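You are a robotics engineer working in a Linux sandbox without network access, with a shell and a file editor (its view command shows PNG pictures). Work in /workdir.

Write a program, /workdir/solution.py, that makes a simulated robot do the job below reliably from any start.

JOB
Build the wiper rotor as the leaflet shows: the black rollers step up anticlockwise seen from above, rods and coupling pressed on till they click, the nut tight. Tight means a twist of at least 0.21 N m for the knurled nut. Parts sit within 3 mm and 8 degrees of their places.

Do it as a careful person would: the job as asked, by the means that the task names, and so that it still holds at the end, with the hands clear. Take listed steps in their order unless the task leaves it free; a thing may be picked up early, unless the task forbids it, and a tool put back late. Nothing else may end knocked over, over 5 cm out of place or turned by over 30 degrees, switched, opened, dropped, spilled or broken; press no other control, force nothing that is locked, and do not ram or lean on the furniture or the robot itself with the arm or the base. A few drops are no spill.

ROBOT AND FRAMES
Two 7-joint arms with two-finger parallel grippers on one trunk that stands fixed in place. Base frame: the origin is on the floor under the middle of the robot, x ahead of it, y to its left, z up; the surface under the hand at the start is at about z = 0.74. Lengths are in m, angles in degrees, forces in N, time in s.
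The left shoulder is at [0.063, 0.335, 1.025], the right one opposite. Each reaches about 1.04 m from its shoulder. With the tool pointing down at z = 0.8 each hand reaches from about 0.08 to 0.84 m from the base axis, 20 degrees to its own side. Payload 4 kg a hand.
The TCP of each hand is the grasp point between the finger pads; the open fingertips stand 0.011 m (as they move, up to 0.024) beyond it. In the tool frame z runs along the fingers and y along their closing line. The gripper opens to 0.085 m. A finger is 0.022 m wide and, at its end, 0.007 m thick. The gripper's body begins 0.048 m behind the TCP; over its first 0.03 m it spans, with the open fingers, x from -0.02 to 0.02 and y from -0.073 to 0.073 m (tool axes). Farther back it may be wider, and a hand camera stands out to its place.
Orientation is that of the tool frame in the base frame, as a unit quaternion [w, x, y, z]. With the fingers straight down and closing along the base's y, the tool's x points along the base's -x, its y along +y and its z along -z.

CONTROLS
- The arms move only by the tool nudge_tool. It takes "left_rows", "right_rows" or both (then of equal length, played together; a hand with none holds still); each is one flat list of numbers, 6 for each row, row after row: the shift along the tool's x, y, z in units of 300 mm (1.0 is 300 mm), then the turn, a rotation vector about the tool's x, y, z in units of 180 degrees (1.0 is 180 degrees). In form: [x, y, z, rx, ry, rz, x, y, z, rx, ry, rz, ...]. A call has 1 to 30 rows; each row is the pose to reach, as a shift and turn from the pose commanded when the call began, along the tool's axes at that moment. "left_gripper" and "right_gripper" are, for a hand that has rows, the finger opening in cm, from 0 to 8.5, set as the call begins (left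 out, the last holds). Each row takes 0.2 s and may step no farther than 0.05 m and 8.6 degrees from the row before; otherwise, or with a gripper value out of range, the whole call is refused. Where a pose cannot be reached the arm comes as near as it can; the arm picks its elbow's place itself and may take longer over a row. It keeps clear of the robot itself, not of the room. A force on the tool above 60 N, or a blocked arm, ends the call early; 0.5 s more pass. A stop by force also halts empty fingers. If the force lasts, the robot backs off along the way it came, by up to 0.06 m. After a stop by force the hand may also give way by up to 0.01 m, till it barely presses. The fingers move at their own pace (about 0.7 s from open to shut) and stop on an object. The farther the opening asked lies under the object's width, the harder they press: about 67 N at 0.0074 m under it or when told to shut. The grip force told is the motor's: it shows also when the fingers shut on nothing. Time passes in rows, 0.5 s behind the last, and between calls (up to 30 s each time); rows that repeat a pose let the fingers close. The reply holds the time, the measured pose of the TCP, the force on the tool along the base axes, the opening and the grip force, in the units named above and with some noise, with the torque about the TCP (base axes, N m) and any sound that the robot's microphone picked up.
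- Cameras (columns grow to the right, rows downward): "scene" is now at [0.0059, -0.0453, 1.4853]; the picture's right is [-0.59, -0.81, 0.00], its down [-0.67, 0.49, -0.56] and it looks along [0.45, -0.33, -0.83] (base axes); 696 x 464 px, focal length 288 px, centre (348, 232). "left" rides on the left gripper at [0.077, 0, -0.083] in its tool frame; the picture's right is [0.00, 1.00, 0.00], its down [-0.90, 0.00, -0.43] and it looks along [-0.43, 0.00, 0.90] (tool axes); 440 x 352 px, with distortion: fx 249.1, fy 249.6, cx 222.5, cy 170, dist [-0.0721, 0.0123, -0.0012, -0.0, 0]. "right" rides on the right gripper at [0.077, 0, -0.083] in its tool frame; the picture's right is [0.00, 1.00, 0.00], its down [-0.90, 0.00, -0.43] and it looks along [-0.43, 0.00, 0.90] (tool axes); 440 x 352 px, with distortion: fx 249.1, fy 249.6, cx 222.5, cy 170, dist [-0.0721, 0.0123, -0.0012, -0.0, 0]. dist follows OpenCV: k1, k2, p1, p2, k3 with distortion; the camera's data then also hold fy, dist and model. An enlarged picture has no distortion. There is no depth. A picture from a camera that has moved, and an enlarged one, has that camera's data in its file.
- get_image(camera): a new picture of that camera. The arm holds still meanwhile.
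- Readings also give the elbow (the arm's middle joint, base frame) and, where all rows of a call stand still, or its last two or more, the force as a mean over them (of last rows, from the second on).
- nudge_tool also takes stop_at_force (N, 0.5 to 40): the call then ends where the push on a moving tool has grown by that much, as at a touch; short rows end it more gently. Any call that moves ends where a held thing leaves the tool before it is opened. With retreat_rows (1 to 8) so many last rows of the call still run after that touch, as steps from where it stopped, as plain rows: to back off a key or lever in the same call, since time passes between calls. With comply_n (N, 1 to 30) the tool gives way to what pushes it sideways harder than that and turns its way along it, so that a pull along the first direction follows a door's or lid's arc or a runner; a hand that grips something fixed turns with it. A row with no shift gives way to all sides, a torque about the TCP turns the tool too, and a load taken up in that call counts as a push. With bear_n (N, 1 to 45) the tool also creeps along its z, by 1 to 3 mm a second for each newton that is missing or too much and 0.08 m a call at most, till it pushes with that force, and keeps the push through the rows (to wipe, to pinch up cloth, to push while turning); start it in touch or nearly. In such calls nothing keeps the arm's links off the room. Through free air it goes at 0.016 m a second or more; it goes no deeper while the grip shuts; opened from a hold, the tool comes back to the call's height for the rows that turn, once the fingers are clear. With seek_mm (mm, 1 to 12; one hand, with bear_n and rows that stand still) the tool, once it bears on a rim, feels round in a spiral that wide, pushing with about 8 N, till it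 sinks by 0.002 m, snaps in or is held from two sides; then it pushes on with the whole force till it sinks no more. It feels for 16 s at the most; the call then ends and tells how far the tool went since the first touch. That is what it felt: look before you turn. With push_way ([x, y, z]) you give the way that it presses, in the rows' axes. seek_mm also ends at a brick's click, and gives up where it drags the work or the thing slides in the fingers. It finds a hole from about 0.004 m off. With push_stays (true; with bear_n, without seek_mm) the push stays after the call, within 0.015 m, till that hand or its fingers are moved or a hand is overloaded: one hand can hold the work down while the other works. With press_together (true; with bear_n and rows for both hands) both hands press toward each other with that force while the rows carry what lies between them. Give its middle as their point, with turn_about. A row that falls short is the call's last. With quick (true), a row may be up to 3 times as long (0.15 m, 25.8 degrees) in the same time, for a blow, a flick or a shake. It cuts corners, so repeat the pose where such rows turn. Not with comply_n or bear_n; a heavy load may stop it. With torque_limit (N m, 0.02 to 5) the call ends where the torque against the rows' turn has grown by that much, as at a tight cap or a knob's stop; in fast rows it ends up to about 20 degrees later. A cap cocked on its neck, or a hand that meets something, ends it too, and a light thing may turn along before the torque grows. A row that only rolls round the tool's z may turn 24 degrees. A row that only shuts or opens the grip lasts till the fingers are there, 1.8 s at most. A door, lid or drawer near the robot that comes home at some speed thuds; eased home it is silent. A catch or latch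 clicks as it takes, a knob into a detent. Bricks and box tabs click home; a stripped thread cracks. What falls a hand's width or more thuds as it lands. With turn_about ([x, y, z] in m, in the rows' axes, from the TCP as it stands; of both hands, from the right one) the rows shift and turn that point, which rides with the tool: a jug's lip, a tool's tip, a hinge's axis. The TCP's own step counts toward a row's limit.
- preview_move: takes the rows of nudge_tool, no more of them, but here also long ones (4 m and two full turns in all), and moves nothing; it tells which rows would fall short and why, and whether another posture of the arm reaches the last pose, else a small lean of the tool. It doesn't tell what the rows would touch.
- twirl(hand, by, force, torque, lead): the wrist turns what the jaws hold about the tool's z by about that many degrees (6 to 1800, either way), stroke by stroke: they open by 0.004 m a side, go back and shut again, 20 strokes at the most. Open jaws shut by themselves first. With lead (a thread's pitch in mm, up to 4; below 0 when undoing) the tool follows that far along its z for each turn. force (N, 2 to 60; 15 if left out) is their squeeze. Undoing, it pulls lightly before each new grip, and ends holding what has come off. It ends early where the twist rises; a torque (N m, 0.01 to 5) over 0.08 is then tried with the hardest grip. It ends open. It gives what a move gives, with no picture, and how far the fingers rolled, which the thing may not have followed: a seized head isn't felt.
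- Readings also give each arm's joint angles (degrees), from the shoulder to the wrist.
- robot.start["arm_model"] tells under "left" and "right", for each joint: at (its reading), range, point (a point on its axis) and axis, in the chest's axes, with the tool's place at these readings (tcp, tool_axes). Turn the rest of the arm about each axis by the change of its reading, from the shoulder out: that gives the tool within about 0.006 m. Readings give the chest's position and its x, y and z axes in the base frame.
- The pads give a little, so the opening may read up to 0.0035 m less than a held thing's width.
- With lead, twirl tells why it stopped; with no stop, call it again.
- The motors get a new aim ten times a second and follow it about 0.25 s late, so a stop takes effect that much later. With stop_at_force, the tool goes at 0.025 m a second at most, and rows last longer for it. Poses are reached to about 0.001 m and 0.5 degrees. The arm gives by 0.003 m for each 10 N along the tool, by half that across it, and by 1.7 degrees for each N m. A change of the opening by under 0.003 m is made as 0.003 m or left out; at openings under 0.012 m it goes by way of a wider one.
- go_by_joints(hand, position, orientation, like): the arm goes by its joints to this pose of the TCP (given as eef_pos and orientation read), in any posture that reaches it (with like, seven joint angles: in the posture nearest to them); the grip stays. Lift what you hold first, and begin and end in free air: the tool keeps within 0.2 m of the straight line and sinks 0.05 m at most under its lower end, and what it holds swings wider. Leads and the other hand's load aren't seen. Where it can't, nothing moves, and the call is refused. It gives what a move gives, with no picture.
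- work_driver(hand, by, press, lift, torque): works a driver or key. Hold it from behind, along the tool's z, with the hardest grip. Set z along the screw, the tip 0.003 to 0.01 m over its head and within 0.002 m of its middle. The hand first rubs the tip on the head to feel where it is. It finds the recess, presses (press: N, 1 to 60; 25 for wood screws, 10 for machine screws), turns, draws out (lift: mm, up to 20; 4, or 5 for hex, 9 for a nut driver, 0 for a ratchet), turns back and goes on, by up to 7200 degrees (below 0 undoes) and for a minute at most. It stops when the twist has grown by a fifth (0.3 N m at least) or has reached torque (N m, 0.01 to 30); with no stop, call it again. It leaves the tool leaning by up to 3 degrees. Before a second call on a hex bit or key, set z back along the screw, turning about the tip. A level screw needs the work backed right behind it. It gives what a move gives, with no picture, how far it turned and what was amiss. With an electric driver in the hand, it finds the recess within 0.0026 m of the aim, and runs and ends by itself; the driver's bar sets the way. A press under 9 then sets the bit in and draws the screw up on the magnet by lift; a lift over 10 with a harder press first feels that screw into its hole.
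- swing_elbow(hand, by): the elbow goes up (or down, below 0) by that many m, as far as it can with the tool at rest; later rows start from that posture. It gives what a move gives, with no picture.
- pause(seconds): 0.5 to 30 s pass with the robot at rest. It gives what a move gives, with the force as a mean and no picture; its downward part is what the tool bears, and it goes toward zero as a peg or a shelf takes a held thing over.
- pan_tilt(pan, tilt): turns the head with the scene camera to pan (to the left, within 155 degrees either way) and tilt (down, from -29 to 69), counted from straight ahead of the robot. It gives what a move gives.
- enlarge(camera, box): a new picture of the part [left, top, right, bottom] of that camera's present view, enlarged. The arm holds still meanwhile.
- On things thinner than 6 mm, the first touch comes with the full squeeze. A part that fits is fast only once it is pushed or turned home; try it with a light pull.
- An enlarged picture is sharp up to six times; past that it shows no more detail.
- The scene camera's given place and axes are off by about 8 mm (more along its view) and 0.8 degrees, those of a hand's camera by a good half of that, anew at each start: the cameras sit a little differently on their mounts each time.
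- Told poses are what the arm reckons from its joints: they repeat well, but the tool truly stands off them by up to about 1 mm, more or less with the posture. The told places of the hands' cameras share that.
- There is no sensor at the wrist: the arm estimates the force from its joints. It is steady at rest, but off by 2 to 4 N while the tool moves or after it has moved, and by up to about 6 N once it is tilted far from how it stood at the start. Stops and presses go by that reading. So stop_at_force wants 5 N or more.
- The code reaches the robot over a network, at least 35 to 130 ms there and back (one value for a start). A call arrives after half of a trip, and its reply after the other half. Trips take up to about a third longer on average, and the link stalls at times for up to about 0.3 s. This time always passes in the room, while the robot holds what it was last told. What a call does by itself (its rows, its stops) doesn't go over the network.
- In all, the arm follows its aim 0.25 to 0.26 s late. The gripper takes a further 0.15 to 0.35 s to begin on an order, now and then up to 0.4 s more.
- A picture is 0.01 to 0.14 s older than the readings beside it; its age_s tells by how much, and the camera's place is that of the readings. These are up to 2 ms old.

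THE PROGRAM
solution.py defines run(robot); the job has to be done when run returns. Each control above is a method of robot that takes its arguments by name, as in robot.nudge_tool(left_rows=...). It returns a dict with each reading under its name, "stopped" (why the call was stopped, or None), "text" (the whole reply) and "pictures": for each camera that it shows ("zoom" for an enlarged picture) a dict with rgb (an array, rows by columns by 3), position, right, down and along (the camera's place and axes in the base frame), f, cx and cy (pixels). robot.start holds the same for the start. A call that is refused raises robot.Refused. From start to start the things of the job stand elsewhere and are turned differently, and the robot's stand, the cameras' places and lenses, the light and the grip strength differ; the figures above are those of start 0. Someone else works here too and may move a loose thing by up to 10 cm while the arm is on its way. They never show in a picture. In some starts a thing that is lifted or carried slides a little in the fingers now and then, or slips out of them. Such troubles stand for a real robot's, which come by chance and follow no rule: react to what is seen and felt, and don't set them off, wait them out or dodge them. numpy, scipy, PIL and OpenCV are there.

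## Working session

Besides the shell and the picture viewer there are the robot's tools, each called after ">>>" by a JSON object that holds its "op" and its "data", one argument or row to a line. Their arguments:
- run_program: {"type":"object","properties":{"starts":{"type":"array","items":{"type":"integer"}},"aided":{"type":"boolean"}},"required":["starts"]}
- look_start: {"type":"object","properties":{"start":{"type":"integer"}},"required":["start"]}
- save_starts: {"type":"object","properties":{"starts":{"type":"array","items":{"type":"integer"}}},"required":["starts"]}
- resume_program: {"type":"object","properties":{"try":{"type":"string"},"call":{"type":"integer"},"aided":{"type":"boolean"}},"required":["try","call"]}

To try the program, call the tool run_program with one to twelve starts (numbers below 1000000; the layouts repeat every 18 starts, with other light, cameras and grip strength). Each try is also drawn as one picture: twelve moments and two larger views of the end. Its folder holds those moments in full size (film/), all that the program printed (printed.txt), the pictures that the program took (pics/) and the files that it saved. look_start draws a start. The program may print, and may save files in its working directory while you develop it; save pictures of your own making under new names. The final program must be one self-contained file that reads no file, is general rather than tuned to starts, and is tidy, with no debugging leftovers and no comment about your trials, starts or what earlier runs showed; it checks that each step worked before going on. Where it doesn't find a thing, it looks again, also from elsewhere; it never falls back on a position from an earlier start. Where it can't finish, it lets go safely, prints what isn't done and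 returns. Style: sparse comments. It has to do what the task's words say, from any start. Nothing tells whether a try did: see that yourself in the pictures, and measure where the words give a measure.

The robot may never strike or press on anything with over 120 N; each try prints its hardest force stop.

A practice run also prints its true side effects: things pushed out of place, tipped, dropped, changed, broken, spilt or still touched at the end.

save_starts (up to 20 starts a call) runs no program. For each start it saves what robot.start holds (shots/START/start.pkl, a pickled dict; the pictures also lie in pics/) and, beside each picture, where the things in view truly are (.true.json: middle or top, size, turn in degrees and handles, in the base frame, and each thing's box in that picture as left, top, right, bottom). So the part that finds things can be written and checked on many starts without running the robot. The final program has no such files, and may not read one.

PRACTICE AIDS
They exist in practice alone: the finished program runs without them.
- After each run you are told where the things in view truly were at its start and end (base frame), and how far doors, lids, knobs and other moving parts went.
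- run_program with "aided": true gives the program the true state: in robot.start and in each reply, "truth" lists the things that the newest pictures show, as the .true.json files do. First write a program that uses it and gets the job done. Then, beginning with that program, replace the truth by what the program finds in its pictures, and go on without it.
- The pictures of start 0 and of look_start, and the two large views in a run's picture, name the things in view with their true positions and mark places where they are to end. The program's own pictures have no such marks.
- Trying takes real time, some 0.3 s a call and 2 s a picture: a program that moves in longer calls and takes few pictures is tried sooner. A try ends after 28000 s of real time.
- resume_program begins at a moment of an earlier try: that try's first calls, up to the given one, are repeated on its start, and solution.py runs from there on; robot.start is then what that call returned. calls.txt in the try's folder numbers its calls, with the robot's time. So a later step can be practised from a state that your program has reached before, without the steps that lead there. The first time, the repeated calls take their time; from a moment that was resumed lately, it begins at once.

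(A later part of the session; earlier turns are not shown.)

```bash
cd /workdir && wc -l src/* dev/*
```

```text
  226 src/a_geom.py
  210 src/b_vision.py
   87 src/c_find.py
  169 src/d_hand.py
   88 src/e_plan.py
  519 src/f_job.py
   30 dev/base.py
    2 dev/build.sh
    1 dev/cal4.npy
   35 dev/debug.py
   34 dev/e1.py
   45 dev/e2.py
   15 dev/e3.py
   11 dev/e4.py
   27 dev/e5.py
   33 dev/e6.py
   31 dev/full.py
   26 dev/kin.py
   17 dev/load.py
   11 dev/mont.py
   20 dev/t1.py
   29 dev/t2.py
   23 dev/t3.py
   30 dev/t4.py
   25 dev/t5.py
   33 dev/t6.py
   19 dev/t7.py
   67 dev/v0.py
 1863 total
```

```bash
cd /workdir && cat src/f_job.py
```

```text
# ---------------------------------------------------------------- the job

TILTS = (0, -6, 6, -12, 12, -18, 18, -25, 25, -32)
YAWS = range(0, 360, 10)
GAP = 14.0        # how much wider than a part the fingers come down
HOVER = 22.0
TIGHT = 0.21
TRIM_SPREAD = vec(3, 3, 5, 0.5, 0.5, 0.5)
SCANS = [[(320, -170), (470, -170), (620, -170)],
         [(600, 30), (450, 30), (300, 30), (300, -330), (450, -330), (600, -330)]]


class Seat:
    """A place on the rotor: where the part's foot ends, and the height at which it first engages."""

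    def __init__(self, name, kind, foot, entry):
        self.name, self.kind, self.foot, self.entry = name, kind, foot, entry
        self.rise = entry - foot[2]


def seats():
    """All the seats, in the leaflet's order; the sockets are counted anticlockwise."""
    rod_top = ROD_FOOT + ROD.height
    out = [Seat(f'guide rod {name}', ROD, s + ROD_FOOT * UP, SOCKET_TOP) for name, s in zip('ABC', SOCKETS)]
    out += [Seat(f'thrust ring on rod {name}', RING, s + SOCKET_TOP * UP, rod_top) for name, s in zip('ABC', SOCKETS)]
    stacks = [SOCKET_TOP + RING.height] * 3
    for layer in range(3):
        for k, (name, s) in enumerate(zip('ABC', SOCKETS)):
            kind = BLACK if k == layer else WHITE
            out.append(Seat(f'{kind.label} in layer {layer + 1} of rod {name}', kind, s + stacks[k] * UP, rod_top))
            stacks[k] += kind.height
    height = SHOULDER
    for kind in (SPIDER, DISH, NUT, COUPLING):
        out.append(Seat(kind.label, kind, height * UP, SHAFT_TOP))
        height += kind.height
    return out


class Job:
    def __init__(self, robot):
        self.robot = robot
        self.hand, self.spare = Hand(robot, 'right'), Hand(robot, 'left')
        self.rotor = self.rack = None
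        self.held = None      # its pose is in the tool's frame
        self.parts, self.fitted = [], []

    # -- what is where

    def built(self, without=None):
        return sum((seat.kind.shape.at(*seat.foot) for seat in self.fitted if seat is not without), DISC + BOSSES + SHAFT)

    def screens(self, without=None):
        out = [(self.built(without), self.rotor)] if self.rotor else []
        out += [(RACK, self.rack)] if self.rack else []
        return out + ([(self.held.kind.shape, self.hand.tool * self.held.pose)] if self.held else [])

    def cloud(self, without=None):
        out = [np.zeros((0, 3))] + [part.pose(part.kind.hull) for part in self.parts if part is not without]
        if self.rotor:
            out.append(self.rotor(self.built().tops()))
        if self.rack:
            out.append(self.rack(FURNITURE))
        return np.vstack(out)

    def wall(self):
        return self.rack.p[1] + WALL if self.rack else -480.0

    def boxes(self, opening=0):
        boxes = gripper_boxes(max(opening, self.hand.opening))
        if self.held:
            points = self.held.pose(self.held.kind.hull)
            boxes = np.concatenate([boxes, [(points.min(0), points.max(0))]])
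        return boxes

    def left_over(self, kind):
        return kind.count - sum(seat.kind is kind for seat in self.fitted) - bool(self.held and self.held.kind is kind)

    # -- getting about

    def above_shaft(self, tool):
        least = BENCH + SHAFT_TOP + 14 + extent(tool.R, gripper_boxes(self.hand.opening))[2]
        return tool.shifted(UP * max(0.0, least - tool.p[2]))

    def travel(self, goal, grip=None, high=False):
        """Moves over everything; if high, the whole way lies above the shaft, wherever the rotor may be now."""
        floor = self.above_shaft(goal).p[2] if high else 0
        path = route(self.hand.tool, goal, self.boxes(grip or 0), self.cloud(), self.wall(), floor)
        if self.hand.play(eased(path, 0.8), grip=grip):
            raise Trouble('the move was cut short')
        if norm(self.hand.tool.p - goal.p) > 8:
            raise Trouble('the hand fell short of its goal')

    def lift(self, height):
        self.hand.go(within_reach(self.hand.tool.shifted(height * UP)), 0.5)

    def crowding(self, tool, boxes, cloud, rise):
        """The cost of a tool pose that is reached from rise above, and how far short of it the hand has to stop."""
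        cost = strain(tool) + strain(tool.shifted(rise * UP))
        if cost == np.inf or min(tool.p[1] - extent(tool.R, boxes)[1], elbow(tool)[1] - 70) < self.wall():
            return np.inf, 0.0
        short, roomy = (max(0.0, lowest(tool, boxes, cloud, margin) - tool.p[2]) for margin in (3, 9))
        return cost + short / 25 + min(roomy - short, 25) / 10, short

    def viewpoint(self, target, distance, roll, tilt):
        """A tool pose above the shaft's height from which the camera looks at target, or None."""
        R = tool_axes(outward(target) + roll, tilt)
        tool = within_reach(self.above_shaft(Pose(target - distance * R @ MOUNT.R[:, 2] - R @ MOUNT.p, R)))
        cost, short = self.crowding(tool, self.boxes(), self.cloud(), 0)
        return tool if cost < 7 and not short else None

    # -- looking round

    def survey(self, spots):
        views = []
        for x, y in spots:
            self.travel(within_reach(Pose((x, y, BENCH + 380), tool_axes(180, -8))), None if self.held else 85)
            views += [self.hand.snap(box) for box in ([0, 0, 250, 200], [190, 0, 440, 200])]
        return views

    def find_rotor(self, views):
        support, pose = max((sight_rotor(view, self.built()) for view in views), key=lambda f: f[0])
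        if support > 0.5:
            self.rotor = upright(pose.p, self.rotor.yaw + wrap(pose.yaw - self.rotor.yaw, 120)) if self.rotor else pose
        return support > 0.5

    def find_rack(self, views):
        score, pose = max((sight_rack(view) for view in views), key=lambda f: f[0])
        if score > 0.55:
            self.rack = pose
        return score > 0.55

    def see_rotor(self, play=1.0):
        """Measures the rotor from where the hand is; play is how far the camera may be off."""
        built, screens = self.built(), self.screens()[1:]
        view = self.hand.look(self.rotor(DISC.tops()), 8 + 3 * play)
        for yaws in ([0], range(-30, 31, 2)):
            poses = [self.rotor * upright((0, 0, 0), yaw) for yaw in yaws]
            pose = view.search(built, poses, level_grid(5 + 2 * play, 0.8), 0.8, screens)
            pose = fit([view], built, pose, (3, 3, play, 0, 0, 2), screens=screens)
            if view.support(built, pose, screens) > 0.5 and view.support(marks(built), pose, screens) > 0.4:
                return view, pose
        if not self.find_rotor([self.hand.snap([0, 0, *FRAME])]) and not any(self.find_rotor(self.survey(s)) for s in SCANS):
            raise GiveUp('the rotor cannot be found')
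        raise Trouble('the rotor is not where it was')

    def take_stock(self, views):
        """Lists the loose parts that stand on the mat; returns whether all were seen."""
        clusters = []
        kinds = [kind for kind in LOOSE if self.left_over(kind)]
        for view in views:
            for part in sight_parts(view, kinds, self.screens()):
                x, y, _ = self.rack.local(part.pose.p)
                same = [c for c in clusters if c[0].kind is part.kind and norm(c[0].pose.p - part.pose.p) < 15]
                if same:
                    same[0].append(part)
                elif x < LEAFLET_FOOT or y < LEAFLET_END:
                    clusters.append([part])
        parts = [Part(c[0].kind, max(c, key=lambda p: p.merit).pose, sum(p.merit ** 2 for p in c)) for c in clusters]
        self.parts = [part for part in self.parts if part.kind is ROD]
        for kind in kinds:
            self.parts += sorted((p for p in parts if p.kind is kind), key=lambda p: -p.merit)[:self.left_over(kind)]
        return all(sum(p.kind is kind and p.merit > 0.4 for p in self.parts) == self.left_over(kind) for kind in kinds)

    def look_round(self):
        views = []
        for spots in SCANS:
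            views += self.survey(spots)
            self.find_rotor(views)
            if self.take_stock(views):
                break
        return views

    def calibrate(self):
        """Finds how the camera sits on its mount from pictures of the rotor's disc."""
        sightings = []
        for roll, tilt in ((-100, -20), (-50, 8), (0, -28), (50, 8), (100, -20), (20, -10), (-30, -15), (-70, 0), (-130, 0)):
            goal = self.viewpoint(self.rotor.p + 12 * UP, 320, roll, tilt)
            if goal and len(sightings) < 5:
                self.travel(goal, high=True)
                sightings.append(self.see_rotor(6))
        if len(sightings) < 2:
            raise GiveUp('the rotor is out of reach')
        views, poses = zip(*sightings)

        def misfit(x):
            gaps = [view.told.varied(x[:6])(view.eye.local(pose.p)) - x[6:] for view, pose in zip(views, poses)]
            return np.r_[2 * np.ravel(gaps), x[:6] / TRIM_SPREAD, x[8] - BENCH]

        x = least_squares(misfit, np.r_[np.zeros(6), self.rotor.p]).x
        rotor, trim = fit(views, self.built(), upright(x[6:], poses[0].yaw), (5, 5, 1, 0, 0, 3),
                          trim=x[:6], trim_spread=TRIM_SPREAD)
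        if min(view.support(self.built(), rotor) for view in views) < 0.6:
            self.rotor = poses[-1]
            raise Trouble('the pictures of the rotor do not agree')
        self.rotor, self.hand.trim = rotor, trim

    def prepare(self):
        self.spare.go(Pose((400, 400, BENCH + 380), tool_axes(30)))
        home = Pose((430, -170, BENCH + 380), tool_axes(190, -8))
        try:
            self.hand.jump(home, Chain(self.robot.start, 'right').solve(home))
        except self.robot.Refused:
            self.travel(home, high=True)
        views = []
        for spots in SCANS:
            views += self.survey(spots)
            if self.find_rotor(views) and self.find_rack(views):
                break
        else:
            raise GiveUp('the rotor or the rod rack cannot be found')
        self.parts = [Part(ROD, upright(self.rack(slot))) for slot in RACK_SLOTS]
        first = self.rotor
        self.insist('calibrating the camera', self.calibrate)
        for view in views:
            view.eye = view.told.varied(self.hand.trim)
        self.find_rack(views)
        self.parts = [Part(ROD, upright(self.rack(slot))) for slot in RACK_SLOTS]
        if norm(self.rotor.p - first.p) > 20 or not self.take_stock(views):
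            self.look_round()

    # -- choosing grips

    def seated(self, seat, yaw, grip, rise=0.0):
        return self.rotor * upright(seat.foot + rise * UP, yaw) * grip.inverse()

    def placing(self, grip, seat, cloud):
        """For a part held at grip: the cost of the best way onto its seat, its yaw there and how far it slides."""
        kind = seat.kind
        boxes, built = gripper_boxes(kind.width + 10), self.built()
        rise = seat.rise + HOVER
        heights = (seat.rise + 2, rise + kind.height / 2, rise + kind.height, kind.height + 2)
        watched = np.vstack([circle(*(seat.foot + z * UP), 9, 4)[0] for z in heights])
        options = [(np.inf, 0, 0.0)]
        for yaw in range(0, 360, 120) if kind is SPIDER else YAWS:
            tool = self.seated(seat, yaw, grip)
            cost, short = self.crowding(tool, boxes, cloud, rise)
            if cost < np.inf and short <= kind.slide:
                eye = self.rotor.local(tool(MOUNT.p)) + rise * UP
                cost += 10 * built.hides(watched, eye).mean()
                if kind is ROD:
                    cost += 0.6 * (1 - np.cos(np.radians(bearing(eye - seat.foot) - bearing(seat.foot))))
                options.append((cost, yaw, short))
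        return min(options)

    def stroke(self, seat, tilt, cloud):
        """The widest range of tool yaws over which the nut can be turned at this tilt, as (first, last)."""
        foot, boxes = self.rotor(seat.foot), gripper_boxes(NUT.width + 10)
        best, first = (0, 0), None
        for yaw in outward(foot) + np.arange(140, -141, -10):
            cost, short = self.crowding(grasp_pose(NUT, foot, yaw, tilt), boxes, cloud, 14)
            first = None if cost > 9 or short else yaw if first is None else first
            if first is not None and first - yaw > best[0] - best[1]:
                best = (first, yaw)
        return best

    def choose_grasp(self, part, seat):
        """The cost, yaw and tilt of the grip that best suits both the part's place and its seat."""
        kind, cloud, built = part.kind, self.cloud(without=part), self.built()
        boxes = np.concatenate([gripper_boxes(kind.width + GAP), gripper_boxes(kind.width)[7:9]])
        top = self.rotor.local(part.pose.p + kind.height * UP)[None]
        best = (np.inf, 0, 0)
        for tilt in TILTS:
            onward = None
            for yaw in YAWS if abs(tilt) / 12 < best[0] else ():
                tool = grasp_pose(kind, part.pose.p, yaw, tilt)
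                cost, short = self.crowding(tool, boxes, cloud, 55)
                cost += abs(tilt) / 12 + 0.1 * (tilt > 0)
                if short > 0 or cost >= best[0]:
                    continue
                cost += 3 * built.hides(top, self.rotor.local(tool(MOUNT.p) + 45 * UP))[0]
                if onward is None or kind is SPIDER:
                    onward = self.placing(tool.inverse() * part.pose, seat, cloud)[0]
                best = min(best, (cost + onward, yaw, tilt))
        return best

    # -- picking

    def fetch(self, seat):
        for looked in (False, True):
            parts = sorted((p for p in self.parts if p.kind is seat.kind), key=lambda p: norm(p.pose.p - self.rotor.p))
            for part in parts:
                cost, yaw, tilt = self.choose_grasp(part, seat)
                if cost < np.inf:
                    return self.pick(part, yaw, tilt)
            if not looked:
                self.look_round()
        raise Trouble(f'no {seat.kind.label} is to be had')

    def pick(self, part, yaw, tilt):
        hand, kind, shape = self.hand, part.kind, part.kind.shape
        depth = kind.height - kind.pinch
        self.travel(grasp_pose(kind, part.pose.p, yaw, tilt).shifted(UP * (depth + 25)), grip=kind.width + GAP)
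        screens, tops = self.screens(), part.pose(shape.tops())
        view = hand.look(np.vstack([tops, tops - min(60, kind.height) * UP]), 16)
        pose = upright(part.pose.p, part.pose.yaw if kind is SPIDER else yaw)
        pose = fit([view], shape, view.search(shape, [pose], level_grid(10, 0.7), 0.7, screens), (2, 2, 0.7, 0, 0, 4), screens=screens)
        if view.support(shape, pose, screens) < 0.5 or not has_colour(view, kind, pose):
            self.parts.remove(part)
            self.look_round()
            raise Trouble(f'the {kind.label} is not where it was')
        part.pose = pose
        tool = grasp_pose(kind, pose.p, yaw, tilt)
        hand.go(tool.shifted(UP * (depth + 5)))
        hand.go(tool, stop_at_force=9)
        if hand.tool.p[2] > tool.p[2] + 2.5:
            self.lift(depth + 20)
            self.look_round()
            raise Trouble('the fingers met something')
        self.close_on(part)

    def close_on(self, part):
        hand, kind = self.hand, part.kind
        hand.grip(0)
        if not kind.width - 4.5 < hand.opening < kind.width + 2.5:
            hand.grip(kind.width + GAP)
            self.lift(kind.height - kind.pinch + 20)
            self.look_round()
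            raise Trouble(f'the fingers did not close on the {kind.label}')
        self.parts.remove(part)
        grip = hand.tool.inverse() * part.pose
        self.held = Part(kind, grip.shifted((0, -grip.p[1], 0)))
        self.lift(45 if kind is ROD else 25)
        self.confirm_hold()

    def confirm_hold(self):
        if self.hand.opening < self.held.kind.width - 5:
            raise Trouble(f'the {self.held.kind.label} has left the fingers')

    def see_held(self):
        """Measures how the part sits in the fingers."""
        kind, shape = self.held.kind, self.held.kind.shape
        view = self.hand.look((self.hand.tool * self.held.pose)(kind.hull), 12)
        last = view.tool * self.held.pose
        spread = (2, 2, 2, 3, 3, 4) if kind is SPIDER else (2, 0.5, 2, 0.5, 3, 0)
        poses = [fit([view], shape, last, spread)]
        if view.support(shape, poses[0]) < 0.75:
            pivot = view.tool((0, 0, 12))
            turned = [Pose(pivot, turn(a * view.tool.R[:, 1])) * last.shifted(-pivot) for a in range(-24, 25, 3)]
            for across in (0, -4, 4):
                shifts = grid(last.R[:, 2], view.tool.R[:, 1], 24, 1, 0.5) + across * view.tool.R[:, 0]
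                poses.append(fit([view], shape, view.search(shape, turned, shifts, 0.7), 2 * vec(*spread)))
        pose = max(poses, key=lambda pose: view.support(shape, pose))
        if view.support(shape, pose) < 0.45:
            raise Trouble(f'the {kind.label} cannot be made out in the fingers')
        self.held.pose = view.tool.inverse() * pose

    # -- fitting

    def gap(self, seat):
        """How far the held part's foot is above its seat."""
        return self.rotor.local(self.hand.tool(self.held.pose.p))[2] - seat.foot[2]

    def line_up(self, seat):
        """Brings the held part to just above where it engages; returns its yaw on the rotor and how far it will slide."""
        for _ in range(4):
            cost, yaw, short = self.placing(self.held.pose, seat, self.cloud())
            if cost == np.inf:
                raise Trouble(f'the {seat.kind.label} cannot be fitted with this grip')
            planned = self.seated(seat, yaw, self.held.pose, seat.rise + HOVER)
            self.travel(within_reach(self.above_shaft(planned)), high=True)
            self.rotor = self.see_rotor()[1]
            self.see_held()
            change = planned.inverse() * self.seated(seat, yaw, self.held.pose, seat.rise + HOVER)
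            if norm(change.p) < 5 and norm(turn_of(change.R)) < 3:
                goal = self.seated(seat, yaw, self.held.pose, seat.rise + 4)
                self.hand.play(eased([self.hand.tool, goal.shifted(12 * UP), goal], 0.5))
                self.confirm_hold()
                return yaw, short
        raise Trouble(f'the {seat.kind.label} keeps shifting in the fingers')

    def insert(self, seat):
        """Lowers the held part onto the rotor; rods and coupling are pressed till they click."""
        hand, kind = self.hand, seat.kind
        yaw, short = self.line_up(seat)
        hand.heard = ''
        goal = self.seated(seat, yaw, self.held.pose, short or -4)
        engaged = {ROD: 7, SPIDER: 7, NUT: 14, COUPLING: 12}.get(kind, seat.rise - 12)
        for _ in range(2):
            hand.go(goal, stop_at_force=7)
            if self.gap(seat) < max(engaged, short + 3):
                break
        else:
            self.lift(seat.rise + HOVER - self.gap(seat))
            raise Trouble(f'the {kind.label} did not go on')
        if kind in (ROD, COUPLING):
            for _ in range(5):
                if self.clicked() or hand.force[2] > 48:
                    break
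                hand.go(hand.tool.shifted(-10 * UP), stop_at_force=10)
            if not self.clicked():
                self.lift(seat.rise + HOVER + 15)
                raise Trouble(f'the {kind.label} did not click')
        self.unload()
        hand.grip(kind.width + 10)
        self.held = None
        self.fitted.append(seat)

    def clicked(self):
        return 'snap' in self.hand.heard or 'click' in self.hand.heard

    def unload(self):
        """Takes the push off, so that the hand doesn't dive as the fingers open."""
        if self.hand.force[2] > 5:
            self.hand.go(self.hand.tool.shifted(0.45 * self.hand.force[2] * UP))

    def tighten(self, seat):
        """Runs the nut down stroke by stroke, then pulls it tight while pressing the rotor onto the mat."""
        hand, cloud = self.hand, self.cloud()
        tilt = max(TILTS[:7], key=lambda t: np.subtract(*self.stroke(seat, t, cloud)) - 8 * abs(t))
        first, last = self.stroke(seat, tilt, cloud)
        if first - last < 40:
            raise GiveUp('there is no room to turn the nut')
        height = THREAD_RUN

        def at(yaw, z):
            return grasp_pose(NUT, self.rotor(seat.foot + z * UP), yaw, tilt)

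        def regrip(yaw):
            self.unload()
            hand.grip(NUT.width + 10)
            hand.play(eased(sweep(hand.tool, at(yaw, height)), 2.4), quick=True)
            hand.grip(0)
            if abs(hand.opening - NUT.width) > 4:
                raise Trouble('the fingers did not close on the nut')

        def screw(start, by, step, push, **options):
            yaws = np.linspace(start, start - by, int(np.ceil(by / step)) + 1)
            origin = at(start, 0).inverse()
            rows = [hand.tool * origin * at(yaw, (yaw - start) * THREAD_PITCH / 360 - push) for yaw in yaws]
            return hand.play(rows[0 if push else 1:], quick=step > 8, **options)

        turned, met = 0.0, False
        while not met:
            if turned > 5000:
                raise Trouble('the nut does not come down')
            regrip(first)
            free = (height - 2.0) * 360 / THREAD_PITCH
            by = min(first - last, free) if free > 60 else first - last
            met = screw(first, by, 20, 2, torque_limit=0.2) if free > 60 else screw(first, by, 8, 6, torque_limit=0.2)
            by = wrap(first - (bearing(hand.tool.R[:, 1]) - 90) - by / 2) + by / 2
            turned, height = turned + by, max(0.0, height - by * THREAD_PITCH / 360)
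            met = met and height < 3
        height = 0.0
        for push in (6, 9, 12):
            yaw = min(first, (first + last) / 2 + 25)
            regrip(yaw)
            rest = hand.twist(5)
            for step in range(4):
                screw(yaw - 12 * step, 12, 3, 1.5 if step else push)
                if hand.twist(3) - rest > 1.6 * TIGHT:
                    break
            twist = hand.twist(6) - rest
            print(f'the nut holds {twist:.2f} N m')
            if twist > 1.25 * TIGHT:
                break
        self.unload()
        hand.grip(NUT.width + 10)

    def withdraw(self):
        fingers = gripper_boxes(self.hand.opening)[7:11]
        fingers[:, 0, 1] = fingers[:, 0, 1].min()
        self.lift(max(25.0, lowest(self.hand.tool, fingers, self.cloud(), 8) - self.hand.tool.p[2]))

    def check(self, seat):
        """Looks for the part on its seat, from several sides if need be."""
        kind, screens = seat.kind, self.screens(without=seat)
        shape = kind.shape if kind in (ROD, COUPLING) else Shape(kind.shape.rims[:2], cores=kind.shape.walls + kind.shape.cores)
        pose = self.rotor * upright(seat.foot)
        tops = pose(circle(0, 0, kind.height + 1, kind.width / 2, 12)[0])
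        places = [self.hand.tool] + [self.viewpoint(tops.mean(0), 230, roll, -5) for roll in (0, -50, -100, 50, 100, -140)]
        seen = [p for p in places if p and self.built(seat).hides(self.rotor.local(tops), self.rotor.local(p(MOUNT.p))).mean() < 0.45]
        for place in seen[:3]:
            if place is not places[0]:
                self.travel(place, high=True)
            view = self.hand.look(tops, 16)
            found = fit([view], shape, pose, (0.7, 0.7, 3, 0, 0, 0), screens=screens)
            if view.support(shape, found, screens) > 0.55 and abs(found.p[2] - pose.p[2]) < 3 and has_colour(view, kind, found):
                return
        self.fitted.remove(seat)
        raise Trouble(f'the {kind.label} is not on its seat')

    def fit_part(self, seat):
        if seat not in self.fitted:
            if not self.held:
                self.fetch(seat)
            self.insert(seat)
        if seat.kind is NUT:
            self.tighten(seat)
        self.withdraw()
        self.check(seat)

    # -- the whole job

    def insist(self, name, step, *arguments):
        for _ in range(7):
            try:
                return step(*arguments)
            except (Trouble, self.robot.Refused) as trouble:
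                print(f'{name}: {trouble}')
            if self.held and self.hand.opening < self.held.kind.width - 5:
                self.held = None
                self.look_round()
        raise GiveUp(f'{name} keeps failing')

    def build(self):
        self.prepare()
        for seat in seats():
            self.insist(seat.name, self.fit_part, seat)
        self.travel(within_reach(self.hand.tool.shifted(80 * UP)), grip=85)


def run(robot):
    job = Job(robot)
    try:
        job.build()
        print('The rotor is built.')
    except (GiveUp, Trouble, robot.Refused) as reason:
        print(f'Stopped: {reason}. Not done:', ', '.join(seat.name for seat in seats()[len(job.fitted):]))
```

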